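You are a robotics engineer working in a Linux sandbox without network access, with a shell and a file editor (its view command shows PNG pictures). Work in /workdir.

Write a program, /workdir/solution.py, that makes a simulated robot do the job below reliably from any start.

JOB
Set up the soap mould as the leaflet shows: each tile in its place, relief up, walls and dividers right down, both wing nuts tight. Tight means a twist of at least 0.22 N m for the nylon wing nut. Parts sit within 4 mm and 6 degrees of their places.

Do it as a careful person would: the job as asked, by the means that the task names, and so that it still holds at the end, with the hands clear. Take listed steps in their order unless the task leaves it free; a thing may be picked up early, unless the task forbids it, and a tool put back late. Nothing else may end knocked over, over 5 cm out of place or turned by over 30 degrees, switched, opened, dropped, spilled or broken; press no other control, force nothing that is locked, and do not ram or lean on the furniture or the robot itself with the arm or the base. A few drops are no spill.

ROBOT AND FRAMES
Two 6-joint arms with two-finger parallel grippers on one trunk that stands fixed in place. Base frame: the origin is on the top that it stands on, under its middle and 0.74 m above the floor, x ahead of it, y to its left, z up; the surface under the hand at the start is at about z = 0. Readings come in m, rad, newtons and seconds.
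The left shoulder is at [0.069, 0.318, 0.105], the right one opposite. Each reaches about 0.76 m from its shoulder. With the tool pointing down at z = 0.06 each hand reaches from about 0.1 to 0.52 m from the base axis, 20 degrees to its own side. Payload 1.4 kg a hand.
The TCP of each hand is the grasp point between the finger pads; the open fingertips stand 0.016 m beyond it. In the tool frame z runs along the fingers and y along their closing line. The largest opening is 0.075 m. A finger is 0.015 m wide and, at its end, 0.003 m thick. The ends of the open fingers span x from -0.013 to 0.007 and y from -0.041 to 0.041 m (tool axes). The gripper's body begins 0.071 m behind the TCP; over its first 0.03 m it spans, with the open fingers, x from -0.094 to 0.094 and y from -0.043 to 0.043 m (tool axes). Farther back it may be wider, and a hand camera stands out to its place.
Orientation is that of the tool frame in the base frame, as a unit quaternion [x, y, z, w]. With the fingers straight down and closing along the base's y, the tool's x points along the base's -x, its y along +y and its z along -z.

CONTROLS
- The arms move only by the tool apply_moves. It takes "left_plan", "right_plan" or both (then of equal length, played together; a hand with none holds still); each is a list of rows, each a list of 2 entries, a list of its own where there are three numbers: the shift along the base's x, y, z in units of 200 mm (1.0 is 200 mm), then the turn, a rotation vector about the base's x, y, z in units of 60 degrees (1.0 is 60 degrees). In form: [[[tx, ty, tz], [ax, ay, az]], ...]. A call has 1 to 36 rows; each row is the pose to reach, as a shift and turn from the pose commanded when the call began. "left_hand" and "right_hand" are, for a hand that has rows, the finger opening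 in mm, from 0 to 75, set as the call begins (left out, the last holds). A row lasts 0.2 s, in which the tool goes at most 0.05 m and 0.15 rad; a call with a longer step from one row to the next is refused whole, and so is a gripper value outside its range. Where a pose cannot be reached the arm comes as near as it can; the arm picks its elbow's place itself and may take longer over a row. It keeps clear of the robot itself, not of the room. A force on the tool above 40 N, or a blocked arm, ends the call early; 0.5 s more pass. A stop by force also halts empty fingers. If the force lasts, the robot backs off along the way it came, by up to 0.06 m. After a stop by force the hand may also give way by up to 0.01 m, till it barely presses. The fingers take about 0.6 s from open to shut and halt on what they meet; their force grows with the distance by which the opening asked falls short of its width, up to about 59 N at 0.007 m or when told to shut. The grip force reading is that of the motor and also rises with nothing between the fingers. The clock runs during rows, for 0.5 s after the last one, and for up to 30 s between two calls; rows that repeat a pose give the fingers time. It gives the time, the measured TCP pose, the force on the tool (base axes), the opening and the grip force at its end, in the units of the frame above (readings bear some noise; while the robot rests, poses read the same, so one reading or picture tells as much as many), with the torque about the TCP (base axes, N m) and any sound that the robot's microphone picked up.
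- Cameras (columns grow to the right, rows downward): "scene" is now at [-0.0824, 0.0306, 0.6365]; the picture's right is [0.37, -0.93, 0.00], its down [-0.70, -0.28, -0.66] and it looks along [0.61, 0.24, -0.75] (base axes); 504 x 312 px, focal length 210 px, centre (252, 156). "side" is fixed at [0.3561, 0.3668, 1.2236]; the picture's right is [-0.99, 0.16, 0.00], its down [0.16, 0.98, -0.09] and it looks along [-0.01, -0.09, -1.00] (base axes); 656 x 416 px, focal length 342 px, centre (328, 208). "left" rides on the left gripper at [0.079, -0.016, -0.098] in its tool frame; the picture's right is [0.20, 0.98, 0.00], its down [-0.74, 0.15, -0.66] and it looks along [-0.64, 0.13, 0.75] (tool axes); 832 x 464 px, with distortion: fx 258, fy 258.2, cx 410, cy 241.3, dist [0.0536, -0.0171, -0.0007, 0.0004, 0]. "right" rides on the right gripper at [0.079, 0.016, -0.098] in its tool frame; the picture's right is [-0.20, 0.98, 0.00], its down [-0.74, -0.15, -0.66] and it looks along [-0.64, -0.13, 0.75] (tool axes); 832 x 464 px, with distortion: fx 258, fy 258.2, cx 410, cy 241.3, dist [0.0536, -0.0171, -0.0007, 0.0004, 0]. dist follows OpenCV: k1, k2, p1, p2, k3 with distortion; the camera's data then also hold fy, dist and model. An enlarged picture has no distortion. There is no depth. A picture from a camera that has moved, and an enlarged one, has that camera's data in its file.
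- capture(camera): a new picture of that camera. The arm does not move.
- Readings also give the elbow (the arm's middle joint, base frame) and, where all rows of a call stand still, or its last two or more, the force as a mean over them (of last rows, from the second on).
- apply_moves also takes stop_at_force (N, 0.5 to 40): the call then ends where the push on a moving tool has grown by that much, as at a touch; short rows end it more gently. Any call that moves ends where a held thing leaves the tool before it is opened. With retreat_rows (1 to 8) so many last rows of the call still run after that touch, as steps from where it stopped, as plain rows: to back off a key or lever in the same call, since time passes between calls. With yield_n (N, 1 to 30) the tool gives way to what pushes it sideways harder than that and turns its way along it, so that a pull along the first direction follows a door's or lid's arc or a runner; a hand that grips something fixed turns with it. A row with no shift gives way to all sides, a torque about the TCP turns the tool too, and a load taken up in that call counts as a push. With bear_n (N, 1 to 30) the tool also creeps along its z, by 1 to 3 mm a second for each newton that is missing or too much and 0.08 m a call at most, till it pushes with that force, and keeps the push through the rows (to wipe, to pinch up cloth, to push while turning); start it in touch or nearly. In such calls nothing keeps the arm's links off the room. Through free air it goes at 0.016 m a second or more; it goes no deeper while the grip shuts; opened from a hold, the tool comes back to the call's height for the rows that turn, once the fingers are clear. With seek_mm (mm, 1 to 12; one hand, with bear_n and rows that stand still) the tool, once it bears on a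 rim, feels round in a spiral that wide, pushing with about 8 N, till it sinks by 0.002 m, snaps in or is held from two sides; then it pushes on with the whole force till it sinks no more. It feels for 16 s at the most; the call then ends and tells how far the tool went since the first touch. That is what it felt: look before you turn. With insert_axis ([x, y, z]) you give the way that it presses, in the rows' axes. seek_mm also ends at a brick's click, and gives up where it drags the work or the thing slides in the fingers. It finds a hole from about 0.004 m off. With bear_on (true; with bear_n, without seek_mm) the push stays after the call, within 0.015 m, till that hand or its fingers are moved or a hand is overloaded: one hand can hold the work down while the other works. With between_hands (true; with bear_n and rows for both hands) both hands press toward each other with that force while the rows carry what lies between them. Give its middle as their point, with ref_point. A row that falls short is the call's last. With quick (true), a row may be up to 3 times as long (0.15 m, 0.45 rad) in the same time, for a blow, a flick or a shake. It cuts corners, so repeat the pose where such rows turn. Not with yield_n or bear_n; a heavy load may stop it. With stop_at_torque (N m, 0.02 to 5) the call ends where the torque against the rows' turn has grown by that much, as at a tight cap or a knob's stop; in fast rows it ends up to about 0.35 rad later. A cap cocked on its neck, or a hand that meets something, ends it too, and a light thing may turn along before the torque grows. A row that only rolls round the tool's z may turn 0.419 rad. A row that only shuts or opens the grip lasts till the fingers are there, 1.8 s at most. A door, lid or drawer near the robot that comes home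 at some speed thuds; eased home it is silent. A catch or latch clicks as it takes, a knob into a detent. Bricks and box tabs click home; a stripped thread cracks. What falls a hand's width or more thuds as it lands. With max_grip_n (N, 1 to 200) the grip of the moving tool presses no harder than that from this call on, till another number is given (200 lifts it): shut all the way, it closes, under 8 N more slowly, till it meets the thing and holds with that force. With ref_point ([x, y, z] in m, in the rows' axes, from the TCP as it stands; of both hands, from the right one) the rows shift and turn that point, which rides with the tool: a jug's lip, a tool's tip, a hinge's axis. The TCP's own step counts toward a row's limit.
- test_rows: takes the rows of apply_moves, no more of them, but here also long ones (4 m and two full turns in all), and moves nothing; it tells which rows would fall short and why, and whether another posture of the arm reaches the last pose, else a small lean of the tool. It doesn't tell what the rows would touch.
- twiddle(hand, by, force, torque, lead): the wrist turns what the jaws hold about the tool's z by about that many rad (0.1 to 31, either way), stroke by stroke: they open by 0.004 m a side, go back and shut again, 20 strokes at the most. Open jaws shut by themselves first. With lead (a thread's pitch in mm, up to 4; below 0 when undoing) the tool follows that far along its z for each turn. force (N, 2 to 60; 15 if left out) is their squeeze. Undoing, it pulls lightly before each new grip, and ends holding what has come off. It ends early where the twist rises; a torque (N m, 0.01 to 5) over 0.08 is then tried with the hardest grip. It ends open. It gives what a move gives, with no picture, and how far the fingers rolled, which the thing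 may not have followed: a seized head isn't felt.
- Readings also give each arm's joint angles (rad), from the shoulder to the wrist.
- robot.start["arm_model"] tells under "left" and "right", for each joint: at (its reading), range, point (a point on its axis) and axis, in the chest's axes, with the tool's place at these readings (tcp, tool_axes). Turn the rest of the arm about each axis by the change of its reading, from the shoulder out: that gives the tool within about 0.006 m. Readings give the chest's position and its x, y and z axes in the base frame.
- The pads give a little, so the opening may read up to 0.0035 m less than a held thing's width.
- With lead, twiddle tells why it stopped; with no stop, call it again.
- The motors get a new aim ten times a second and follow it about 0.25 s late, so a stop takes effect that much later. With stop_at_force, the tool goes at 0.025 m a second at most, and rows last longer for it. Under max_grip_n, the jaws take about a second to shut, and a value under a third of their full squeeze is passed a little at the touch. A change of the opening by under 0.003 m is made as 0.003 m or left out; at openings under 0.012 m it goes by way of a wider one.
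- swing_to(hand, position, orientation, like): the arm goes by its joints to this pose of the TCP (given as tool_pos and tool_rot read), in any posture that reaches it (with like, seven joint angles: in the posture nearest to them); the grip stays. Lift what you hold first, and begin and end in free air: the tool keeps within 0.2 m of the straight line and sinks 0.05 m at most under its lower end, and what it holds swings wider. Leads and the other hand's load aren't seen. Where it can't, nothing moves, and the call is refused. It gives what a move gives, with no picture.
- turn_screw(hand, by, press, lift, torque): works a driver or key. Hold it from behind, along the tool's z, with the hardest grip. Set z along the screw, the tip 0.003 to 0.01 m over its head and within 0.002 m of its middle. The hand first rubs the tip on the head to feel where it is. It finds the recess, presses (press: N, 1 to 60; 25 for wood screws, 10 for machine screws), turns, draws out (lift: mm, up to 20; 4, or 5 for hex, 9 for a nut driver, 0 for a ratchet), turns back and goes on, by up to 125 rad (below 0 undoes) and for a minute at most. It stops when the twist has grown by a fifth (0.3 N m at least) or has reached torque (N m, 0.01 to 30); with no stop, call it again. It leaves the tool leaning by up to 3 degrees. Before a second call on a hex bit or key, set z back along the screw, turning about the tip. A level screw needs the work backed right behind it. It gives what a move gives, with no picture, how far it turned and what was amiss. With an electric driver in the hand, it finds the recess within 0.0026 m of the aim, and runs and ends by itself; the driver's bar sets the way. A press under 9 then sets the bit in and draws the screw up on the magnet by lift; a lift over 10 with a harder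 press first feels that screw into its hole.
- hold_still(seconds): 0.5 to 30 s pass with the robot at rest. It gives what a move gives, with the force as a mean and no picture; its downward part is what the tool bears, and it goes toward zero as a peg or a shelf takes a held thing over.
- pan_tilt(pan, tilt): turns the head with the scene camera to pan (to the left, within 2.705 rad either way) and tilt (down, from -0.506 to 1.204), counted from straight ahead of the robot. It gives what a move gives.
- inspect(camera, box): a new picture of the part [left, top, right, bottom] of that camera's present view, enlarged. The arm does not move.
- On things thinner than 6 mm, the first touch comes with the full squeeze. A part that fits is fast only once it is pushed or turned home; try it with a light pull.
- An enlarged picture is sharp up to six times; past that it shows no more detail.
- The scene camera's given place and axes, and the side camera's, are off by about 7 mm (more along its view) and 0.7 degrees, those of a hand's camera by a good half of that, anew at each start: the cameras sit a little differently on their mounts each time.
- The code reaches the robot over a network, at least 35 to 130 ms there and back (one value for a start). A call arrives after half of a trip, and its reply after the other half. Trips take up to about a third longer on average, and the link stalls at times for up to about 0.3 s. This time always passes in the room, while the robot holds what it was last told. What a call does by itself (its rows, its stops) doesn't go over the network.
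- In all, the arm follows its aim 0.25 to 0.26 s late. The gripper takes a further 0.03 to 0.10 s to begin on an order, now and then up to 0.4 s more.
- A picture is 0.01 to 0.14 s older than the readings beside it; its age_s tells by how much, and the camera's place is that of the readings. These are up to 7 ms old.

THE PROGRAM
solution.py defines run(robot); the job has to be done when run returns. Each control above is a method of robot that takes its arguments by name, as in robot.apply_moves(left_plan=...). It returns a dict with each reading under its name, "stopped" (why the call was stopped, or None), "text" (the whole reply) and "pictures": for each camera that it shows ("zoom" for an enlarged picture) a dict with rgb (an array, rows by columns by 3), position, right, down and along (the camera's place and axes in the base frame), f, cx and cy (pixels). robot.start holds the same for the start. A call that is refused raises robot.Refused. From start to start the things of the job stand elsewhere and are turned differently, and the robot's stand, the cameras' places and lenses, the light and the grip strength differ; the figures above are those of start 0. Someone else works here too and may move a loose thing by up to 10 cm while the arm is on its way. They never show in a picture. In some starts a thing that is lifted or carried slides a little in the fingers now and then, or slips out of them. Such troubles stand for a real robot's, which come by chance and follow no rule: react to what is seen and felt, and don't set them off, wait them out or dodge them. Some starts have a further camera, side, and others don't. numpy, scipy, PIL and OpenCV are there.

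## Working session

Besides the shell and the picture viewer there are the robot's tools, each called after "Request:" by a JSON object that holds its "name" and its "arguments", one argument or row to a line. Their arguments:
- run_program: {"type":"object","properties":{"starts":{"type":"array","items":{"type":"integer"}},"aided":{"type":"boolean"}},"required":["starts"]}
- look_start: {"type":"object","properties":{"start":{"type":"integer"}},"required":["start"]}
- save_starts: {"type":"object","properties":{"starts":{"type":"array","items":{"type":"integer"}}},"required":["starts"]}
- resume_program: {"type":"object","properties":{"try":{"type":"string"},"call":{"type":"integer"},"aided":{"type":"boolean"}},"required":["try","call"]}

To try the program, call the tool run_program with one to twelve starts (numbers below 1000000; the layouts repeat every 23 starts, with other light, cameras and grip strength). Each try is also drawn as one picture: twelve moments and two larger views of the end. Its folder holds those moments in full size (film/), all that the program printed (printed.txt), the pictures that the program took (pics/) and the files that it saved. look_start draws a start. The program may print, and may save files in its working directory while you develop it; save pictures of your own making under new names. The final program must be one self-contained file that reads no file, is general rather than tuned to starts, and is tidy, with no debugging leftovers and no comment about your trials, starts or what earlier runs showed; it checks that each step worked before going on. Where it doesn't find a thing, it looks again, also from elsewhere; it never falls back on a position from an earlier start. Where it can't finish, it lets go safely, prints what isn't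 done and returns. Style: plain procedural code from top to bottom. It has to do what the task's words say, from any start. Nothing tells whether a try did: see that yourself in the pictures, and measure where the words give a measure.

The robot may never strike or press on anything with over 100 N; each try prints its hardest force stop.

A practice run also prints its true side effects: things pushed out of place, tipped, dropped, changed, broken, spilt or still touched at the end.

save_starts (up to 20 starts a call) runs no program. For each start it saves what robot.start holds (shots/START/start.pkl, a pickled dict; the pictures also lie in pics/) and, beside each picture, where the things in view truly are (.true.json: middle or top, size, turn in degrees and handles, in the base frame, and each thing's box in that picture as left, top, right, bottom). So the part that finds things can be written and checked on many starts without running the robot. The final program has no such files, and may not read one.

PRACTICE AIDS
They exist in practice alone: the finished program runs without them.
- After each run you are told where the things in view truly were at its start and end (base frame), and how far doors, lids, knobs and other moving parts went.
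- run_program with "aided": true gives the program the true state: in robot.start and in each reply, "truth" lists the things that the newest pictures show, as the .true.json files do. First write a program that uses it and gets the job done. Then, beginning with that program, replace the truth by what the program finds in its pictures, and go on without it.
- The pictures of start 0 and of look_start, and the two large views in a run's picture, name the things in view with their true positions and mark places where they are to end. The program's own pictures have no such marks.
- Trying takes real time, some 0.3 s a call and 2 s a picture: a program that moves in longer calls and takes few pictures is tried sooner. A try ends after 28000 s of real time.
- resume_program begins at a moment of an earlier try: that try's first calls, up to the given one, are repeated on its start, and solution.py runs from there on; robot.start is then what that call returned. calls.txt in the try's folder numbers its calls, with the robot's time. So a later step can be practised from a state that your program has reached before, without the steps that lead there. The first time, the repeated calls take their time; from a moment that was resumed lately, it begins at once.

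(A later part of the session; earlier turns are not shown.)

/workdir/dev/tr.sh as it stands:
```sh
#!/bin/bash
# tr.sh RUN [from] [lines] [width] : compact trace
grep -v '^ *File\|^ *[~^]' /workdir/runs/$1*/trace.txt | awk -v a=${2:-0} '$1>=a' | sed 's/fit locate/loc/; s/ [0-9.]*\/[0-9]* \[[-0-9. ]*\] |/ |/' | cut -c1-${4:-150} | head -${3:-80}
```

Request:
{"name": "run_program", "arguments": {
  "starts": [135,160,161,140,141,142]
}}

```text
start 135: the program ran to its end; ended at 1551 s after 919 calls; force stops 0; side effects: none; picture: runs/065_start135/film.png
truly, at the start (base frame, m): mould base middle [0.336, 0.113, 0.047], turned -92.0 degrees; flower tile middle [0.252, -0.147, 0.007], turned 68.0 degrees; sun tile middle [0.523, -0.21, 0.007], turned 7.0 degrees; leaf tile middle [0.429, -0.24, 0.007], turned 178.0 degrees; leaf tile middle [0.503, -0.029, 0.007], turned 27.0 degrees; sun tile middle [0.406, -0.16, 0.007], turned -25.0 degrees; flower tile middle [0.619, -0.145, 0.007], turned 170.0 degrees; long divider middle [0.353, 0.422, 0.03], turned 0.0 degrees; side wall middle [0.314, 0.295, 0.025], turned 2.0 degrees; end block middle [0.39, -0.401, 0.025], turned 57.0 degrees; short divider middle [0.283, 0.47, 0.03], turned 0.0 degrees; clamp cleat middle [0.23, 0.601, 0.012], turned 110.0 degrees; side wall middle [0.406, 0.344, 0.025], turned -3.0 degrees; end block middle [0.121, -0.082, 0.025], turned -34.0 degrees; short divider middle [0.423, 0.469, 0.03], turned 0.0 degrees; clamp cleat middle [0.438, 0.54, 0.012], turned -90.0 degrees
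truly, at the end (base frame, m): mould base middle [0.335, 0.114, 0.047], turned -92.0 degrees; flower tile middle [0.359, 0.04, 0.025], turned 89.0 degrees; sun tile middle [0.361, 0.113, 0.025], turned -92.0 degrees; leaf tile middle [0.306, 0.041, 0.025], turned -92.0 degrees; leaf tile middle [0.364, 0.186, 0.025], turned 88.0 degrees; sun tile middle [0.308, 0.114, 0.025], turned 88.0 degrees; flower tile middle [0.31, 0.187, 0.025], turned -92.0 degrees; long divider middle [0.334, 0.113, 0.043], turned -92.0 degrees; side wall middle [0.276, 0.115, 0.043], turned 88.0 degrees; end block middle [0.331, -0.009, 0.043], turned -92.0 degrees; short divider middle [0.333, 0.076, 0.043], turned -2.0 degrees; clamp cleat middle [0.339, 0.236, 0.07], turned 88.0 degrees; side wall middle [0.393, 0.111, 0.043], turned -92.0 degrees; end block middle [0.338, 0.237, 0.043], turned 88.0 degrees; short divider middle [0.335, 0.149, 0.043], turned -2.0 degrees; clamp cleat middle [0.331, -0.009, 0.07], turned -92.0 degrees
The mould is set up.

start 160: the program ran to its end; ended at 2229 s after 1228 calls; force stops 0; side effects: none; picture: runs/065_start160/film.png
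truly, at the start (base frame, m): mould base middle [0.289, 0.016, 0.047], turned -175.0 degrees; flower tile middle [0.313, -0.158, 0.007], turned -130.0 degrees; sun tile middle [0.527, -0.254, 0.007], turned -26.0 degrees; leaf tile middle [0.339, -0.344, 0.007], turned 0.0 degrees; leaf tile middle [0.476, -0.132, 0.007], turned -111.0 degrees; sun tile middle [0.299, -0.247, 0.007], turned 15.0 degrees; flower tile middle [0.631, -0.262, 0.007], turned -24.0 degrees; long divider middle [0.359, 0.329, 0.03], turned 4.0 degrees; side wall middle [0.322, 0.168, 0.025], turned 3.0 degrees; end block middle [0.291, -0.534, 0.025], turned 128.0 degrees; short divider middle [0.286, 0.372, 0.03], turned 4.0 degrees; clamp cleat middle [0.273, 0.494, 0.012], turned -83.0 degrees; side wall middle [0.293, 0.249, 0.025], turned 16.0 degrees; end block middle [0.441, -0.51, 0.025], turned 61.0 degrees; short divider middle [0.426, 0.381, 0.03], turned 4.0 degrees; clamp cleat middle [0.483, 0.456, 0.012], turned -82.0 degrees
truly, at the end (base frame, m): mould base middle [0.289, 0.016, 0.047], turned -175.0 degrees; flower tile middle [0.219, -0.018, 0.025], turned -175.0 degrees; sun tile middle [0.286, 0.042, 0.025], turned 5.0 degrees; leaf tile middle [0.214, 0.035, 0.025], turned 6.0 degrees; leaf tile middle [0.364, -0.004, 0.025], turned -174.0 degrees; sun tile middle [0.291, -0.011, 0.025], turned 5.0 degrees; flower tile middle [0.359, 0.049, 0.025], turned -174.0 degrees; long divider middle [0.289, 0.016, 0.043], turned 5.0 degrees; side wall middle [0.284, 0.074, 0.043], turned 5.0 degrees; end block middle [0.412, 0.028, 0.043], turned 5.0 degrees; short divider middle [0.253, 0.012, 0.043], turned -85.0 degrees; clamp cleat middle [0.166, 0.004, 0.07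], turned -175.0 degrees; side wall middle [0.294, -0.043, 0.043], turned -175.0 degrees; end block middle [0.167, 0.005, 0.043], turned -174.0 degrees; short divider middle [0.325, 0.019, 0.043], turned -85.0 degrees; clamp cleat middle [0.411, 0.027, 0.07], turned -175.0 degrees
Setback: the nut is not where it was seen
Setback: the nut is not where it was seen
Setback: the nut is not where it was seen
Setback: the nut is not where it was seen
Setback: the nut is not where it was seen
Setback: the nut is not where it was seen
Setback: the nut is not where it was seen
Setback: the nut or the mould is not where it should be
Setback: the nut or the mould is not where it should be
Setback: the nut is not where it was seen
Setback: the wing nut is not seen on its stud
Setback: the nut is not where it was seen
Setback: the nut is not where it was seen
Setback: the nut is not where it was seen
Setback: the nut is not where it was seen
Setback: the nut is not where it was seen
Setback: the nut is not where it was seen
Setback: the nut is not where it was seen
Setback: the nut is not where it was seen
Setback: the nut is not where it was seen
Setback: the nut or the mould is not where it should be
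Setback: the nut is not where it was seen
Not done: nut 1 is not in place

start 161: the program ran to its end; ended at 998 s after 602 calls; force stops 0; side effects: none; picture: runs/065_start161/film.png
truly, at the start (base frame, m): mould base middle [0.321, 0.231, 0.047], turned -87.0 degrees; flower tile middle [0.439, -0.014, 0.007], turned -93.0 degrees; sun tile middle [0.609, -0.058, 0.007], turned -65.0 degrees; leaf tile middle [0.464, -0.178, 0.007], turned -37.0 degrees; leaf tile middle [0.515, 0.02, 0.007], turned 0.0 degrees; sun tile middle [0.315, -0.1, 0.007], turned 68.0 degrees; flower tile middle [0.701, -0.074, 0.007], turned -86.0 degrees; long divider middle [0.358, 0.537, 0.03], turned 7.0 degrees; side wall middle [0.364, 0.433, 0.025], turned -3.0 degrees; end block middle [0.217, -0.037, 0.025], turned -50.0 degrees; short divider middle [0.283, 0.576, 0.03], turned 7.0 degrees; clamp cleat middle [0.222, 0.73, 0.012], turned 141.0 degrees; side wall middle [0.338, 0.481, 0.025], turned 1.0 degrees; end block middle [0.346, -0.297, 0.025], turned -26.0 degrees; short divider middle [0.422, 0.593, 0.03], turned 7.0 degrees; clamp cleat middle [0.444, 0.707, 0.012], turned 11.0 degrees
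truly, at the end (base frame, m): mould base middle [0.321, 0.231, 0.047], turned -87.0 degrees; flower tile middle [0.291, 0.303, 0.025], turned -87.0 degrees; sun tile middle [0.347, 0.232, 0.025], turned 93.0 degrees; leaf tile middle [0.344, 0.305, 0.025], turned -88.0 degrees; leaf tile middle [0.298, 0.157, 0.025], turned -87.0 degrees; sun tile middle [0.294, 0.23, 0.025], turned 93.0 degrees; flower tile middle [0.714, -0.042, 0.007], turned -84.0 degrees; long divider middle [0.358, 0.537, 0.03], turned 7.0 degrees; side wall middle [0.364, 0.433, 0.025], turned -3.0 degrees; end block middle [0.217, -0.037, 0.025], turned -50.0 degrees; short divider middle [0.283, 0.576, 0.03], turned 7.0 degrees; clamp cleat middle [0.222, 0.73, 0.012], turned 141.0 degrees; side wall middle [0.338, 0.481, 0.025], turned 1.0 degrees; end block middle [0.346, -0.297, 0.025], turned -26.0 degrees; short divider middle [0.422, 0.593, 0.03], turned 7.0 degrees; clamp cleat middle [0.444, 0.707, 0.012], turned 11.0 degrees
Setback: the leaf is not where it was seen
Setback: no way is found to take the next part
Setback: the right hand meets something while lining up
Setback: the fingers shut to 0.0 mm on the flower
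Setback: no way is found to take the next part
Setback: no way is found to take the next part
Setback: no way is found to take the next part
Setback: no way is found to take the next part
Setback: no way is found to take the next part
Setback: no way is found to take the next part
Setback: no way is found to take the next part
Setback: no way is found to take the next part
Setback: no way is found to take the next part
Setback: no way is found to take the next part
Setback: no way is found to take the next part
Not done: flower 2 is not in place; wall 1 is not in place; wall 2 is not in place; block 1 is not in place; block 2 is not in place; long divider 1 is not in place; short divider 1 is not in place; short divider 2 is not in place; cleat 1 is not in place; cleat 2 is not in place; nut 1 is not in place; nut 2 is not in place

start 140: the program ran to its end; ended at 1763 s after 995 calls; force stops 0; side effects: none; picture: runs/065_start140/film.png
truly, at the start (base frame, m): mould base middle [0.234, -0.049, 0.047], turned 159.0 degrees; flower tile middle [0.346, -0.232, 0.007], turned 176.0 degrees; sun tile middle [0.51, -0.32, 0.007], turned 21.0 degrees; leaf tile middle [0.326, -0.542, 0.007], turned -146.0 degrees; leaf tile middle [0.476, -0.223, 0.007], turned -1.0 degrees; sun tile middle [0.244, -0.232, 0.007], turned 173.0 degrees; flower tile middle [0.41, -0.413, 0.007], turned -35.0 degrees; long divider middle [0.356, 0.271, 0.03], turned 0.0 degrees; side wall middle [0.376, 0.128, 0.025], turned -4.0 degrees; end block middle [0.18, -0.379, 0.025], turned -21.0 degrees; short divider middle [0.286, 0.319, 0.03], turned 0.0 degrees; side wall middle [0.365, 0.202, 0.025], turned -11.0 degrees; end block middle [0.53, -0.533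, 0.025], turned 20.0 degrees; short divider middle [0.426, 0.319, 0.03], turned 0.0 degrees; clamp cleat middle [0.374, 0.416, 0.012], turned -82.0 degrees; nylon wing nut middle [0.505, 0.046, 0.007], turned -37.0 degrees
truly, at the end (base frame, m): mould base middle [0.234, -0.049, 0.047], turned 159.0 degrees; flower tile middle [0.156, -0.047, 0.025], turned 159.0 degrees; sun tile middle [0.224, -0.074, 0.025], turned -21.0 degrees; leaf tile middle [0.175, 0.002, 0.025], turned 159.0 degrees; leaf tile middle [0.292, -0.1, 0.025], turned -21.0 degrees; sun tile middle [0.243, -0.024, 0.025], turned 159.0 degrees; flower tile middle [0.311, -0.051, 0.025], turned 159.0 degrees; long divider middle [0.233, -0.05, 0.043], turned -21.0 degrees; side wall middle [0.211, -0.104, 0.043], turned 159.0 degrees; end block middle [0.119, -0.004, 0.043], turned 159.0 degrees; short divider middle [0.266, -0.063, 0.043], turned -111.0 degrees; clamp cleat middle [0.347, -0.094, 0.07], turned -21.0 degrees; side wall middle [0.254, 0.006, 0.043], turned -21.0 degrees; end block middle [0.348, -0.094, 0.043], turned -22.0 degrees; short divider middle [0.199, -0.037, 0.043], turned -111.0 degrees; clamp cleat middle [0.119, -0.005, 0.07], turned 159.0 degrees
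Setback: the leaf slipped out of the fingers
The mould is set up.

start 141: the program ran to its end; ended at 1835 s after 1016 calls; force stops 0; side effects: none; picture: runs/065_start141/film.png
truly, at the start (base frame, m): mould base middle [0.27, 0.163, 0.047], turned -2.0 degrees; flower tile middle [0.385, 0.013, 0.007], turned 0.0 degrees; sun tile middle [0.489, -0.07, 0.007], turned 13.0 degrees; leaf tile middle [0.332, -0.167, 0.007], turned 36.0 degrees; leaf tile middle [0.506, 0.082, 0.007], turned -15.0 degrees; sun tile middle [0.389, -0.069, 0.007], turned 62.0 degrees; flower tile middle [0.667, -0.067, 0.007], turned 150.0 degrees; long divider middle [0.368, 0.52, 0.03], turned 2.0 degrees; side wall middle [0.37, 0.38, 0.025], turned -3.0 degrees; end block middle [0.244, 0.009, 0.025], turned 165.0 degrees; short divider middle [0.297, 0.565, 0.03], turned 2.0 degrees; clamp cleat middle [0.297, 0.75, 0.012], turned -1.0 degrees; side wall middle [0.326, 0.464, 0.025], turned 6.0 degrees; end block middle [0.485, -0.313, 0.025], turned -98.0 degrees; short divider middle [0.436, 0.571, 0.03], turned 2.0 degrees; clamp cleat middle [0.439, 0.705, 0.012], turned -109.0 degrees
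truly, at the end (base frame, m): mould base middle [0.271, 0.164, 0.047], turned -1.0 degrees; flower tile middle [0.197, 0.14, 0.025], turned -1.0 degrees; sun tile middle [0.271, 0.19, 0.025], turned -1.0 degrees; leaf tile middle [0.343, 0.136, 0.025], turned 178.0 degrees; leaf tile middle [0.198, 0.192, 0.025], turned -1.0 degrees; sun tile middle [0.27, 0.138, 0.025], turned 179.0 degrees; flower tile middle [0.344, 0.188, 0.025], turned 179.0 degrees; long divider middle [0.27, 0.164, 0.043], turned -1.0 degrees; side wall middle [0.272, 0.223, 0.043], turned -2.0 degrees; end block middle [0.393, 0.161, 0.043], turned -1.0 degrees; short divider middle [0.307, 0.164, 0.043], turned 89.0 degrees; clamp cleat middle [0.393, 0.16, 0.07], turned 178.0 degrees; side wall middle [0.269, 0.106, 0.043], turned 179.0 degrees; end block middle [0.147, 0.167, 0.043], turned 179.0 degrees; short divider middle [0.234, 0.165, 0.043], turned -91.0 degrees; clamp cleat middle [0.147, 0.167, 0.07], turned -2.0 degrees
The mould is set up.

start 142: the program ran to its end; ended at 1556 s after 871 calls; force stops 0; side effects: none; picture: runs/065_start142/film.png
truly, at the start (base frame, m): mould base middle [0.276, 0.0, 0.047], turned 4.0 degrees; flower tile middle [0.31, -0.186, 0.007], turned 13.0 degrees; sun tile middle [0.404, -0.158, 0.007], turned -19.0 degrees; leaf tile middle [0.294, -0.449, 0.007], turned -75.0 degrees; leaf tile middle [0.519, -0.187, 0.007], turned -6.0 degrees; sun tile middle [0.357, -0.28, 0.007], turned -144.0 degrees; flower tile middle [0.546, -0.349, 0.007], turned -21.0 degrees; long divider middle [0.392, 0.316, 0.03], turned -5.0 degrees; side wall middle [0.322, 0.212, 0.025], turned -11.0 degrees; end block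 middle [0.177, -0.184, 0.025], turned -130.0 degrees; short divider middle [0.326, 0.37, 0.03], turned -5.0 degrees; clamp cleat middle [0.248, 0.469, 0.012], turned 56.0 degrees; side wall middle [0.38, 0.27, 0.025], turned 0.0 degrees; end block middle [0.558, -0.462, 0.025], turned -87.0 degrees; short divider middle [0.466, 0.357, 0.03], turned -5.0 degrees; clamp cleat middle [0.459, 0.498, 0.012], turned 98.0 degrees
truly, at the end (base frame, m): mould base middle [0.276, 0.0, 0.047], turned 4.0 degrees; flower tile middle [0.205, -0.031, 0.025], turned 4.0 degrees; sun tile middle [0.278, -0.027, 0.025], turned 4.0 degrees; leaf tile middle [0.202, 0.021, 0.025], turned 4.0 degrees; leaf tile middle [0.351, -0.022, 0.025], turned 4.0 degrees; sun tile middle [0.274, 0.026, 0.025], turned -176.0 degrees; flower tile middle [0.348, 0.031, 0.025], turned 4.0 degrees; long divider middle [0.277, -0.001, 0.043], turned 4.0 degrees; side wall middle [0.273, 0.059, 0.043], turned 4.0 degrees; end block middle [0.153, -0.008, 0.043], turned -176.0 degrees; short divider middle [0.241, -0.003, 0.043], turned -86.0 degrees; clamp cleat middle [0.153, -0.009, 0.07], turned 4.0 degrees; side wall middle [0.281, -0.059, 0.043], turned -176.0 degrees; end block middle [0.398, 0.008, 0.043], turned 4.0 degrees; short divider middle [0.313, 0.001, 0.043], turned -86.0 degrees; clamp cleat middle [0.398, 0.009, 0.07], turned 3.0 degrees
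The mould is set up.
```

```bash
cd /workdir; grep -n '!!!!' runs/065_start16*/trace.txt | cut -c11-120 | head -12; dev/tr.sh 065_start160 495 70 190 | grep -v 'marks\|out_of_place\|fit guess\|find_group'
```

```text
tart160/trace.txt:524:740 !!!! the nut is not where it was seen
tart160/trace.txt:539:759 !!!! the nut is not where it was seen
tart160/trace.txt:554:778 !!!! the nut is not where it was seen
tart160/trace.txt:572:799 !!!! the nut is not where it was seen
tart160/trace.txt:587:832 !!!! the nut is not where it was seen
tart160/trace.txt:605:853 !!!! the nut is not where it was seen
tart160/trace.txt:620:872 !!!! the nut is not where it was seen
tart160/trace.txt:635:893 !!!! the nut or the mould is not where it should be
tart160/trace.txt:650:913 !!!! the nut or the mould is not where it should be
tart160/trace.txt:665:930 !!!! the nut is not where it was seen
tart160/trace.txt:680:963 !!!! the wing nut is not seen on its stud
tart160/trace.txt:695:981 !!!! the nut is not where it was seen
495 set_jaws left 48.0 -> 48.3 0.1 at [155.6 2. 89.4] F[-1 1 0] lag[0 0 1]
498 loc x1 left | cleat 1 0.69/285 [-0.7 -0.2 0.1 0.3 -0.4 0. ]
498 misfit cleat [1. 0.6] [-0.7 -0.2 0.1 0.3 -0.4 0. ]
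498 ==== next_move t=768 real=678 placed=14 599MB
498 plan_move cleat 2 left g925 seat cost 2.7 [400 23 57]
500 fit sight x1 left | cleat 2 0.88/233 [0.2 -0.2 0. 0.1 0. 0. ]
503 line_up [0.6 -0.5 -0.5 -0.2 -0.2 0.1] F[0 0 0] lag[1 -1 -4]
504 reach [2.3 0.1 2.9 0. -0.5 0. ] F[-3 0 1] lag[-1 -1 -7] q[-3.5 6.1 14. 8.3 15. -1.9]
505 reach [1.6 0.1 0.7 -0.1 -0.3 0. ] F[0 0 1] lag[-2 -1 -7] q[-3.5 6.1 14. 8.3 15. -1.9]
506 set_jaws left 0.0 -> 29.2 50.2 at [468. 451. 31.9] F[0 0 2] lag[-2 -1 -7]
510 loc x1 left | cleat 2 0.81/353 [0.5 -0.2 -0.3 -0.2 0.3 -0.1]
510 misfit cleat [4.6 45.9] [0.1 4.3 44.6 1. -0.1 0.7]
512 line_up [-0.1 0.2 -2.5 0.4 0.4 0. ] F[1 -1 0] lag[0 -3 5]
513 lower [0.3 -0.3 -2.4 0.2 0.3 0. ] z 107.3 F[2 -2 1] lag[-1 -2 8]
513 misfit cleat [0.3 18.1] [0.1 -0.2 17.6 0.3 0.3 0. ]
514 lower [-0.2 -0.4 0.7 0.1 0.4 -0.1] z 94.4 F[2 -2 1] lag[0 -2 7]
514 misfit cleat [0.7 5. ] [-0.5 -0.3 4.7 0.2 0.4 -0.1]
520 lower [-0.3 -0.4 1.7 -0.4 -0.4 -0.1] z 89.4 F[0 -1 5] lag[1 -2 -8]
520 misfit cleat [0.7 0.4] [-0.2 -0.6 -0.2 -0.4 -0.3 -0.1]
522 set_jaws left 48.0 -> 48.3 0.0 at [400.8 25.7 89.7] F[0 1 0] lag[-1 -1 1]
525 loc x1 left | cleat 2 0.84/418 [-0.2 -0.1 0.1 0. -0.3 -0.2]
525 misfit cleat [0.6 0.2] [-0.2 -0.1 0.1 0. -0.3 -0.2]
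525 ==== next_move t=804 real=707 placed=15 599MB
525 plan_move nut 2 left g81 bench cost 8.4 [130 -154 7]
527 fit sight x1 left | nut 2 0.82/109 [-0.2 0.4 -0.1 2.4 0.7 0.2]
529 line_up [0.7 -0.2 -0.8 -0.3 0.3 0.1] F[0 0 0] lag[-3 0 -9]
530 lower [-1. 0.8 4.6 0.1 0.3 0.1] z 18.7 F[3 0 7] lag[-1 -1 -13]
531 set_jaws left 0.0 -> 36.7 50.0 at [490.1 41.3 18.6] F[2 0 6] lag[-3 -1 -13]
535 line_up [0.1 -0.5 0. -0.2 0.1 0.2] F[0 -3 1] lag[0 -1 5]
540 lower [0.7 -0.2 1. -0.5 -0.3 0. ] z 18.2 F[0 2 1] lag[-2 0 -7]
542 set_jaws left 56.0 -> 55.8 0.0 at [144.8 -161.9 19.1] F[0 0 -1] lag[-1 0 0]
543 ==== next_move t=834 real=727 placed=15 599MB
543 plan_move nut 2 right g89 seat cost 5.2 [156 0 88]
546 fit sight x1 right | nut 2 0.70/114 [0. 0.1 0. -2. 3.1 0.1]
548 line_up [-0.3 0.6 1.4 0.1 0.2 -0.2] F[0 0 0] lag[-2 0 -2]
549 lower [-0.8 0.5 8.4 0.2 0.3 -0.4] z 21.1 F[-1 -4 11] lag[-2 0 -11]
550 set_jaws right 0.0 -> 37.1 49.9 at [145. -162.7 20.8] F[0 -3 10] lag[-2 -2 -10]
555 loc x1 right | nut 2 0.91/184 [1.9 -0.1 -1.8 -3.3 -1.4 -3.3]
555 misfit nut [5.7 26.7] [-3.7 2.1 26.4 -1.2 0.5 4.1]
559 line_up [0. 0.2 0. -0.1 0.2 -0.1] F[2 1 1] lag[0 -1 -3]
561 lower [-0.4 -0.4 2.1 0.2 -0.1 -0.1] z 108.9 F[0 -2 6] lag[0 0 -7]
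564 loc x1 right | nut 2 0.91/183 [0.1 0.2 0. -1.1 0.6 0. ]
564 misfit nut [0.5 0.5] [0. 0. 0.3 0.3 -0.6 0.8]
566 set_jaws right 56.0 -> 56.1 0.0 at [156.9 -12.4 109. ] F[1 -1 0] lag[0 0 1]
567 ==== next_move t=876 real=759 placed=16 599MB
567 plan_stroke left [0. 0. 0.] 20
570 fit read_nut x3 nut 2 0.64/122 [0. 0.2 0.2 0.2 0.7 1. ]
570 read_nut 6.1 yaw 5 cleats [0.0, -0.6] rel -15
574 line_up [0.1 0.7 -0.7 0.1 0.2 -0.3] F[0 0 0] lag[-1 0 -3]
575 turn_nut False 0.06 idle 0.07 left 0.00 of 3.49 grip 1.1 19.0 off [1.3 -1.5 -3.5] F[1 0 1] lag[-3 2 1]
577 set_jaws left 62.0 -> 62.2 0.2 at [158. -0.2 103.9] F[-1 0 -1] lag[-1 -2 6]
579 fit read_nut x3 nut 2 0.69/133 [0. 0.1 0.5 -1.1 -0.6 -0.6]
579 read_nut 5.8 yaw 35 cleats [0.1, -0.6] rel 16
582 line_up [-0.3 -0.4 -1.2 0.3 0.3 0.1] F[1 -2 0] lag[0 1 0]
583 turn_nut False 0.06 idle 0.06 left 0.00 of 3.49 grip 2.6 18.4 off [0.3 -1.6 2.4] F[1 -2 2] lag[0 2 0]
585 set_jaws left 62.0 -> 62.2 0.1 at [157.9 -0.3 106.9] F[0 0 0] lag[1 -2 7]
587 fit read_nut x3 nut 2 0.71/121 [0.1 0.1 -0.3 -0.4 0.1 -0.2]
587 read_nut 5.4 yaw 34 cleats [0.1, -0.6] rel 15
589 line_up [0.2 0.2 0.2 0. 0.1 -0.2] F[1 -3 0] lag[0 1 0]
590 turn_nut False 0.05 idle 0.06 left 0.00 of 3.49 grip 1.8 19.0 off [0.1 -2.4 0.5] F[0 -2 2] lag[0 3 0]
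592 set_jaws left 62.0 -> 62.2 0.1 at [158. -1. 106.9] F[0 0 -2] lag[0 -1 7]
594 fit read_nut x3 nut 2 0.68/138 [0. 0.2 -0.2 -0.4 0.1 -0.3]
594 read_nut 4.9 yaw 36 cleats [0.1, -0.6] rel 16
596 line_up [0.3 0.3 -0.6 -0.1 0.1 0. ] F[0 -2 1] lag[0 0 1]
597 turn_nut False 0.07 idle 0.06 left 0.00 of 3.49 grip 1.5 19.0 off [0.1 -2.1 0. ] F[0 -3 1] lag[0 2 0]
599 set_jaws left 62.0 -> 61.9 0.1 at [157.3 -1.2 108. ] F[0 0 0] lag[1 -1 6]
601 fit read_nut x3 nut 2 0.71/129 [0.1 0. -0.2 -1.3 -0.6 -1.4]
601 read_nut 4.3 yaw 35 cleats [0.1, -0.6] rel 16
603 line_up [-0.3 -0.4 0.2 0.2 0.2 0.1] F[1 -1 0] lag[0 1 1]
604 turn_nut False 0.07 idle 0.07 left 0.00 of 3.49 grip 2.4 19.0 off [-0.4 -2.2 -1.3] F[0 -3 1] lag[1 3 1]
```

```bash
cd /workdir && dev/tr.sh 065_start161 200 230 170 | grep -v 'marks\|out_of_place\|fit guess\|find_group\|misfit' | grep -A60 -m1 'flower 2\|None' | head -75
```

```text
227 plan_move None
227 !!!! no way is found to take the next part
227 ==== take_stock t=454 real=414 placed=5 656MB
253 survey 4 views flower 2:0.00None
253 best_guess flower 2 head 1 0.96 [702 -59 0] up[0. 0. 100.] yaw 94 0s
257 best_guess flower 2 right 7 0.71 [702 -59 0] up[0. 0. 100.] yaw 94 2s
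257 ==== next_move t=496 real=443 placed=5 656MB
257 plan_move flower 2 right gNone rough cost 3.6 [384 -160 0]
259 fit sight x1 right | flower 2 0.88/256 [-0.5 0. 0. 0. -0.1 -0.2]
265 line_up SETBACK the right hand meets something while lining up
265 !!!! the right hand meets something while lining up
265 ==== take_stock t=515 real=452 placed=5 656MB
291 survey 4 views flower 2:0.00None
291 best_guess flower 2 head 1 0.96 [702 -59 0] up[0. 0. 100.] yaw 94 0s
295 best_guess flower 2 right 7 0.75 [701 -59 0] up[-2. 0. 100.] yaw 93 1s
295 ==== next_move t=553 real=480 placed=5 656MB
295 plan_move flower 2 right gNone rough cost 3.7 [384 -160 0]
297 fit sight x1 right | flower 2 0.75/277 [-0.3 0.2 0. 0. -0.1 0.9]
298 line_up [0.9 -0.2 0. -0.5 -0.4 -0.5] F[-3 -2 0] lag[-2 1 -12]
299 reach [2.2 0.9 4.5 -0.1 -0.9 0. ] F[-5 -1 1] lag[-5 0 -17] q[3.3 10.4 8.8 3.3 15.1 -0.9]
300 reach [1.9 1.1 4.3 0.1 -0.6 0.3] F[2 0 2] lag[-6 -1 -20] q[3.2 10.4 8.7 3.4 15. -0.9]
301 reach [1.2 2.1 4.1 0. -0.5 0.2] F[2 2 2] lag[-8 -3 -20] q[3.3 10.4 8.7 3.4 15. -0.9]
302 reach [0.3 -0.1 3.3 0. 0.1 0.3] F[-3 -1 1] lag[-8 -3 -19] q[3.2 10.4 8.6 3.6 15. -0.9]
303 reach [0.2 0.4 3.4 0. 0.1 0.2] F[0 1 2] lag[-8 -4 -19] q[3.2 10.4 8.6 3.6 15. -0.9]
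304 set_jaws right 0.0 -> 0.0 29.0 at [674.7 -69.9 21.9] F[0 -1 1] lag[-5 -2 -16]
304 !!!! the fingers shut to 0.0 mm on the flower
304 ==== take_stock t=571 real=488 placed=5 656MB
317 survey 2 views flower 2:0.93[715 -27 0]
317 best_guess flower 2 head 5 0.98 [715 -26 0] up[0. 0. 100.] yaw 96 1s
321 best_guess flower 2 right 6 0.65 [720 -25 -3] up[1. 0. 100.] yaw 97 1s
321 ==== next_move t=592 real=507 placed=5 656MB
321 plan_move None
321 !!!! no way is found to take the next part
321 ==== take_stock t=592 real=508 placed=5 656MB
345 survey 4 views flower 2:0.00None
345 best_guess flower 2 head 1 0.99 [715 -26 0] up[0. 0. 100.] yaw -85 0s
349 best_guess flower 2 right 5 0.66 [712 -29 2] up[0. 0. 100.] yaw 96 1s
349 ==== next_move t=630 real=536 placed=5 656MB
349 plan_move None
349 !!!! no way is found to take the next part
349 ==== take_stock t=630 real=538 placed=5 656MB
373 survey 4 views flower 2:0.00None
373 best_guess flower 2 head 1 0.99 [715 -26 0] up[0. 0. 100.] yaw -84 0s
377 best_guess flower 2 right 7 0.91 [714 -26 0] up[0. 0. 100.] yaw -83 2s
377 ==== next_move t=669 real=566 placed=5 656MB
377 plan_move None
377 !!!! no way is found to take the next part
377 ==== take_stock t=669 real=567 placed=5 656MB
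401 survey 4 views flower 2:0.00None
401 best_guess flower 2 head 1 0.47 [668 -27 34] up[-82. -27. 50.] yaw -38 0s
405 best_guess flower 2 right 7 0.92 [714 -26 -1] up[0. 1. 100.] yaw -84 2s
405 ==== next_move t=708 real=599 placed=5 656MB
405 plan_move None
405 !!!! no way is found to take the next part
405 ==== take_stock t=708 real=601 placed=5 656MB
429 survey 4 views flower 2:0.00None
429 best_guess flower 2 head 2 0.97 [714 -26 0] up[0. 0. 100.] yaw -84 1s
433 best_guess flower 2 right 4 0.76 [715 -26 0] up[0. 0. 100.] yaw -84 1s
433 ==== next_move t=748 real=633 placed=5 656MB
```

```bash
cd /workdir; wc -l src/*; cat dev/tr.sh; grep -n '!!!!' runs/065_start160/trace.txt | head -50; head -c 3000 runs/065_start160/trace.txt
```

```text
   163 src/1_geometry.py
   187 src/2_shapes.py
   252 src/3_vision.py
   524 src/4_planning.py
   187 src/5_motion.py
   417 src/6_looking.py
   135 src/7_calibration.py
   151 src/7z_fallen.py
   310 src/8_handling.py
   190 src/9_nuts.py
   216 src/9z_job.py
  2732 total
#!/bin/bash
# tr.sh RUN [from] [lines] [width] : compact trace
grep -v '^ *File\|^ *[~^]' /workdir/runs/$1*/trace.txt | awk -v a=${2:-0} '$1>=a' | sed 's/fit locate/loc/; s/ [0-9.]*\/[0-9]* \[[-0-9. ]*\] |/ |/' | cut -c1-${4:-150} | head -${3:-80}
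524:740 !!!! the nut is not where it was seen
539:759 !!!! the nut is not where it was seen
554:778 !!!! the nut is not where it was seen
572:799 !!!! the nut is not where it was seen
587:832 !!!! the nut is not where it was seen
605:853 !!!! the nut is not where it was seen
620:872 !!!! the nut is not where it was seen
635:893 !!!! the nut or the mould is not where it should be
650:913 !!!! the nut or the mould is not where it should be
665:930 !!!! the nut is not where it was seen
680:963 !!!! the wing nut is not seen on its stud
695:981 !!!! the nut is not where it was seen
710:1000 !!!! the nut is not where it was seen
725:1019 !!!! the nut is not where it was seen
740:1038 !!!! the nut is not where it was seen
755:1057 !!!! the nut is not where it was seen
773:1079 !!!! the nut is not where it was seen
788:1098 !!!! the nut is not where it was seen
803:1117 !!!! the nut is not where it was seen
818:1136 !!!! the nut is not where it was seen
833:1172 !!!! the nut or the mould is not where it should be
851:1206 !!!! the nut is not where it was seen
0 ==== prepare t=0 real=0 placed=0 110MB
27 survey 4 views base:0.86[274 11 0]
27 fit anchored x1 head 0.91/663 [-1.5 2.4 6.2 -0.1 0.2 -0.2]
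27 fit anchored x1 head 0.90/596 [-2. 1.5 1.5 0. 0. -0.1]
27 fit anchored x1 head 0.86/715 [-4.5 0.7 2.4 0.1 -0.2 -0.1]
27 fit anchored x1 head 0.88/705 [1.2 1.4 1.6 -0.1 0.1 0. ]
27 solve_calibration head [0.3 0.5 0.6 0.5] dq[0. 0. 0. 0. 0. 0.] stand[-11.8 -3.7 0.2 0. 0.1 0.1] mount[-9.2 -3.1 1.9 0.3 -0.1 0.2]
27 map_clutter (array([684., -644.]), [array([666., 496.]), array([692., -490.]), array([693., -379.])])
27 survey 4 views leaf 1:0.97[465 -137 0] sun 1:0.96[517 -259 0] flower 1:0.96[302 -163 0] leaf 2:0.96[328 -350 0] sun 2:0.95[288 -253 0] flower 2:0.95[620 -268 0] wall 1:0.93[310 164 0] wall 2:0.89[281 244 0] block 1:0.86[430 -515 0] block 2:0.87[280 -540 0] long divider 1:0.76[347 325 5] short divider 1:0.89[275 369 5] short divider 2:0.83[414 378 5] cleat 1:0.95[262 489 0] cleat 2:0.95[472 452 0] nut 1:0.90[500 93 7] nut 2:0.83[484 56 7]
27 fit find_group x2 head 0.45/1145 [0. 0. 0.1 0. 0. 0. ] | long divider 1 0.13/244 [1.7 -3.3 -0.1 0.6 -0.3 11.7] | short divider 1 0.95/135 [13.6 2.8 0.1 1.4 -0.1 -0.5] | short divider 2 0.93/115 [-14. -0.1 -0.4 1.3 -0.7 -0.9]
27 find_group rack 0.43089348446284376
27 fit find_group x1 head 0.91/1066 [0. 0. 0.2 0. 0. 0. ] | short divider 2 0.97/125 [1.6 0.9 -0.1 1.1 -0.1 -0.3]
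27 find_group rack 0.9066829901696831
27 fit find_group x2 head 0.43/1085 [0. 0. 0.1 0. 0. 0. ] | short divider 1 0.04/143 [0.1 2.7 0.1 -0.3 -0.2 2. ] | short divider 2 0.09/174 [0.1 6.4 0.1 -1.3 -0.1 -2.8]
27 find_group rack 0.43213735260813907
27 fit find_group x1 head 0.81/1093 [0.1 0. 0. 0. 0. 0. ] | long divider 1 0.70/288 [8.9 1.2 0.9 1.9 -3.6 -2.3] | short divider 1 0.94/118 [-13.7 -0.3 -0.5 1.4 -2.5 -1.4] | short divider 2 0.92/135 [13.7 1.6 -0.4 1.3 1. 0.5]
27 find_group rack 0.8089067800595998
27 fit anchored x1 head 0.87/1724 [-0.8 0.8 -0.4 -0.1 -0.1 0. ]
27 fit anchored x1 head 0.90/1400 [0.1 -0.5 1.2 0.1 0. 0. ]
27 fit anchored x1 head 0.91/960 [1. 1.5 2.1 -0.1 0.2 0. ]
27 fit anchored x1 head 0.89/1094 [0.1 1.9 0.4 -0.2 0. 0. ]
27 solve_calibration head [0.3 0.3 0.5 0.3] dq[0. 0. 0. 0. 0. 0.] stand[-11.5 -3.4 0.3 -0.1 0.1 0.1] mount[-9.7 -3.1 1.6 0.3 -0.1 0.2]
27 map_clutter (array([684., -644.]), [array([694., -490.]), array([693., -381.])])
28 set_jaws left 20.0 -> 20.4 0.0 at [290.2 346.7 462.5] F[0 -1 2] lag[0 0 -2]
30 set_jaws left 75.0 -> 75.1 0.0 at [290.4 346.9 460.8] F[1 -2 1] lag[0 0 0]
31 fit fingertips_seen x1 camera 0.89/296 [-5.6 1.4 0.7 -0.2 0. 0.7]
31 fingertips_seen [0.3 -17. 135.1]
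31 solve_calibration left [] dq[0. 0. 0. 0. 0. 0.] stand[0. 0. 0. 0. 0. 0.] mount[-5.7 0.9 0.7 0. 0. 0. ]
34 fit anchored x1 left 0.90/1044 [-3.9 -0.2 -1.9 0.1 -1.2 0.3]
34 solve_calibration left [0.2] dq[0.8 -0.5 -0.2 -1.9 0.5 0.1] stand[-15.3 -8.6 -1.9 -0.2 -0.6 0. ] mount[-5.5 0.9 0.8 0. -0.1 0. ]
36 fit anchored x1 left 0.78/920 [0.9 -1.2 -1.2 -0.2 -0.1 -0.1]
36 solve_calibra
```

```bash
cd /workdir; cat src/9z_job.py
```

```text
# ---------------------------------------------------------------- the job

def begin(robot):
    """All that the program knows, as one dict; at first only what the start's readings tell."""
    start = robot.start
    job = {"robot": robot, "now": dict(start), "first pan": start["head pan, tilt"][0],
           "lens": dict(start["pictures"], head=start["pictures"]["scene"]),
           "head": camera_pose(start["pictures"]["scene"]), "bench colour": {},
           "walls": [], "low things": [], "clutter": np.ones(cells(*BENCH, CELL).shape[:2], np.float32),
           "adrift": set(ARMS), "out": set(ARMS), "calibrated": False,
           "kind": {"base": "base", "rack": "rack"}, "poses": {}, "last seen": {}, "doubted": set(),
           "held": None, "placed": {}, "tight": set(), "squared": [], "in vain": [], "failed": {}, "setbacks": 0}
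    job["command"] = {arm: joints(job, arm) for arm in ARMS}
    job["nominal mount"] = dict({arm: inv(read_pose(job, arm)) @ camera_pose(job["lens"][arm]) for arm in ARMS},
                                head=np.eye(4))
    for kind, _ in sum(STEPS, []):
        job["kind"][f"{kind} {sum(other == kind for other in job['kind'].values()) + 1}"] = kind
    return job


def parts(job):
    return [name for name, kind in job["kind"].items() if kind in ENTRY]


def prepare(job):
    """Finds the parts and what stands around them, and calibrates the robot on them."""
    job.update(stand=dict.fromkeys(ARMS + ["head"], np.eye(4)), mount=dict(job["nominal mount"]), poses={},
               calibration=dict.fromkeys(ARMS, np.zeros(6)), joint_error=dict.fromkeys(ARMS, np.zeros(6)))
    views = [wide_view(job, vantage) for vantage in VANTAGES]
    for names, tall_area in ((["base"], 0.05), (parts(job), 0.025)):
        merits = survey(job, names, views)
        if "base" not in job["poses"]:
            raise Setback("the mould's base is not to be seen")
        merits.update(find_rack(job, views))
        align_head(job, views)
        map_clutter(job, views, tall_area)
    calibrate(job, views)
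    job["doubted"] = {name for name in merits if merits[name] < LIKELY}


def find_rack(job, views):
    """Fits the rack and its dividers as one, trying the supposed long divider as either row. Gives their merits.

    The two rows look much alike but for their slots."""
    names = ["rack"] + [name for name in parts(job) if job["kind"][name] in DIVIDERS]
    slots = [np.eye(4)] + [shift(x, y, RACK_TOP) for kind in DIVIDERS for x, y in RACK_SLOTS[kind]]
    row, tries = job["poses"].get(names[1]), [(0.5, None)]
    for turn, y in [] if row is None else [(turn, y) for turn in (0, np.pi) for y in (-0.024, 0.024)]:
        rack = pose(rz(heading(row) + turn), apply(row, (0, y, 0)) * [1, 1, 0])
        trial = dict(job, poses=dict(job["poses"], **{name: rack @ slot for name, slot in zip(names, slots)}))
        merit = find_group(trial, views, names, (0, 5))
        marks = sum(marks_seen(view, bench_scene(trial), poses_with(trial, [view]), name, job["kind"][name])
                    for view in views for name in names[1:])
        tries.append((merit and merit + 0.03 * marks, trial["poses"]))
    poses = best_of(tries)[1]
    job["poses"].update(poses or {})
    return dict.fromkeys(names if poses else [], SURE)


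def empty(job, seats):
    return [(kind, seat) for kind, seat in seats if not any(seat is taken for taken in job["placed"].values())]


def open_seats(job):
    """The seats that are still empty in the first step that is not done."""
    return next((empty(job, step) for step in STEPS if empty(job, step)), [])


def loose_nuts(job):
    return [name for name in job["placed"] if job["kind"][name] == "nut" and name not in job["tight"]]


def next_move(job):
    """Brings one part to its seat, or a stage nearer to it. A part that lies astray on the mould goes first."""
    if loose_nuts(job) and not job["held"]:
        cleat = askew_cleat(job, loose_nuts(job)[0])
        return square_up(job, cleat) if cleat else screw_down(job, loose_nuts(job)[0])
    seats, loose = open_seats(job), [name for name in parts(job) if name in job["poses"] and name not in job["placed"]]
    in_hand = [job["held"]["name"]] if job["held"] else []
    astray = [name for name in loose if on_mould(job, name) and name not in in_hand]
    due = [name for name in loose if job["kind"][name] in dict(seats)]
    plan = plan_move(job, in_hand or astray or due, [] if len(in_hand + astray) > 1 else seats)
    if plan is None:
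        for name in [] if in_hand else astray or due:
            job["doubted"].add(name)
            rule_out(job, job["kind"][name], job["poses"][name])
        raise Setback("no way is found to take the next part")
    try:
        if job["held"] or pick(job, plan):
            (put_in if "seat" in plan else hand_over if "next grasp" in plan else put_down)(job, plan)
    except Setback:
        job["failed"].setdefault(job["kind"][plan["name"]], []).append(plan["grasp"])
        raise


def get_clear(job, arm):
    """Lifts what the hand holds over the mould, or else lets go of whatever is between its fingers and draws back."""
    held = job["held"]
    if holds(job, arm):
        lowest = outline(job, held["name"])[:, 2].min()
        if lowest < 0.1 and glide(job, arm, [shift(0, 0, 0.105 - lowest) @ tool(job, arm)], step=0.008):
            let_go(job)
    elif held or tool(job, arm)[2, 3] < 0.125:
        glide(job, arm, [tool(job, arm)] * 2, jaws=opening(job, arm) + 0.012 * (job["now"][arm + "_finger_force"] > 3))
        glide(job, arm, [aim(job, arm) @ shift(0, 0, -0.05 if held else -0.03)], step=0.008)


def camera_beliefs(views):
    return [prior(view["body"], None, view["pose"], 0.8, 0.1) for view in views]


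def find_group(job, views, names, spreads=(0, 5, 25, 60)):
    """Finds some things again that move as one. Gives how well they show, or 0 if they are not found."""
    scene, before, best = bench_scene(job), poses_with(job, views), (0.4, None)
    for mm in spreads:
        if best[0] < 0.7:
            poses = search(views, scene, before, names, set(names), (mm, mm, 0), (0, 0, mm / 4)) if mm else before
            priors = camera_beliefs(views) + [belief(job, name, poses) for name in names]
            result = fit(views, scene, poses, priors, set(names), (6, 4, 3), 3.0)
            if total_share(result, names) > best[0] + 0.03:
                best = total_share(result, names), result
    if best[1] is None:
        return 0
    adopt(job, best[1], names)
    return best[0]


def out_of_place(job, views, names):
    """Those of the named parts that do not show where they should in the views."""
    poses = poses_with(job, views)
    priors = camera_beliefs(views) + [prior(name, None, poses[name], 0.7, 0.3) for name in job["poses"]]
    result = fit(views, bench_scene(job), poses, priors, set(job["poses"]), (4, 3), 3.0)
    return [name for name in names if result["count"][name] > 40 and shows(job, result, name) < 0.5]


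def take_stock(job):
    """Gets the hands out of the way, and finds anew the mould and each part that is not where it was."""
    for arm in sorted(job["out"], key=lambda arm: holds(job, arm)):
        get_clear(job, arm)
    views = [wide_view(job, vantage) for vantage in VANTAGES[:2]]
    job["last seen"].update(job["poses"])
    for name in job["doubted"]:
        job["poses"].pop(name, None)
        job["placed"].pop(name, None)
    if not find_group(job, views, mould(job)):
        raise Setback("the mould is not to be seen")
    loose = [name for name in parts(job) if name not in job["placed"]
             and not (job["held"] and job["held"]["name"] == name)]
    if "rack" in job["poses"] and out_of_place(job, views, ["rack"]):
        find_group(job, views, ["rack"])
    lost = [name for name in loose if name not in job["poses"]]
    lost += out_of_place(job, views, [name for name in loose if name in job["poses"]])
    merits = survey(job, lost, views)
    spotted = {name: job["poses"].pop(name) for name in lost if name in job["poses"]}
    for name in sorted(lost, key=merits.get, reverse=True):
        guesses = [poses[name] for poses in (spotted, job["last seen"]) if name in poses]
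        if job["kind"][name] == "nut" and placed_of(job, "cleat"):
            guesses += [on_stud(job, seat, 0.004, yaw) for _, seat in empty(job, STEPS[-1])
                        for yaw in np.arange(4) * np.pi / 4]
        track_down(job, name, views, guesses)
    exposed = [name for name in job["placed"]
               if job["kind"][name] in TILES + ("wall",) and not placed_of(job, "long divider")]
    for name in out_of_place(job, views, exposed) if exposed else []:
        seat = job["placed"].pop(name)
        if not track_down(job, name, views, [job["last seen"][name]]) or sits_in(job, name, seat, 0.0015):
            job["placed"][name], job["poses"][name] = seat, job["last seen"][name]
    for name in [name for name in lost if name in job["poses"]]:
        for kind, seat in empty(job, sum(STEPS, [])):
            if kind == job["kind"][name] and sits_in(job, name, seat):
                job["placed"][name] = seat
    job["doubted"].clear()


def work(job):
    """Goes through the leaflet's steps, taking stock after each setback, till all is done or many tries fail."""
    tries, done, unsure = 0, 0, False
    while (open_seats(job) or loose_nuts(job) or unsure) and tries < 14:
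        try:
            if not job["calibrated"]:
                prepare(job)
            elif unsure or job["doubted"]:
                take_stock(job)
            unsure = False
            if open_seats(job) or loose_nuts(job):
                next_move(job)
        except Exception as setback:
            print("Setback:", setback)
            job["setbacks"], unsure = job["setbacks"] + 1, True
            if job["held"]:
                job["held"]["setbacks"] += 1
        progress = len(job["placed"]) + len(job["tight"])
        tries, done = (0, progress) if progress > done else (tries + 1, done)


def finish(job):
    """Lays down what is still held, takes the hands clear, and tells what is not done."""
    try:
        if job["held"]:
            plan = plan_aside(job, job["held"]["name"], job["held"])
            if plan:
                put_down(job, plan)
        for arm in sorted(job["out"]):
            get_clear(job, arm)
            rest(job, arm)
    except Exception as setback:
        print("Setback:", setback)
    undone = [f"{name} is not in place" for name in parts(job) if name not in job["placed"]]
    undone += [f"{name} is not tight" for name in loose_nuts(job)]
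    print("Not done: " + "; ".join(undone) if undone else "The mould is set up.")


def run(robot):
    job = begin(robot)
    work(job)
    finish(job)
```

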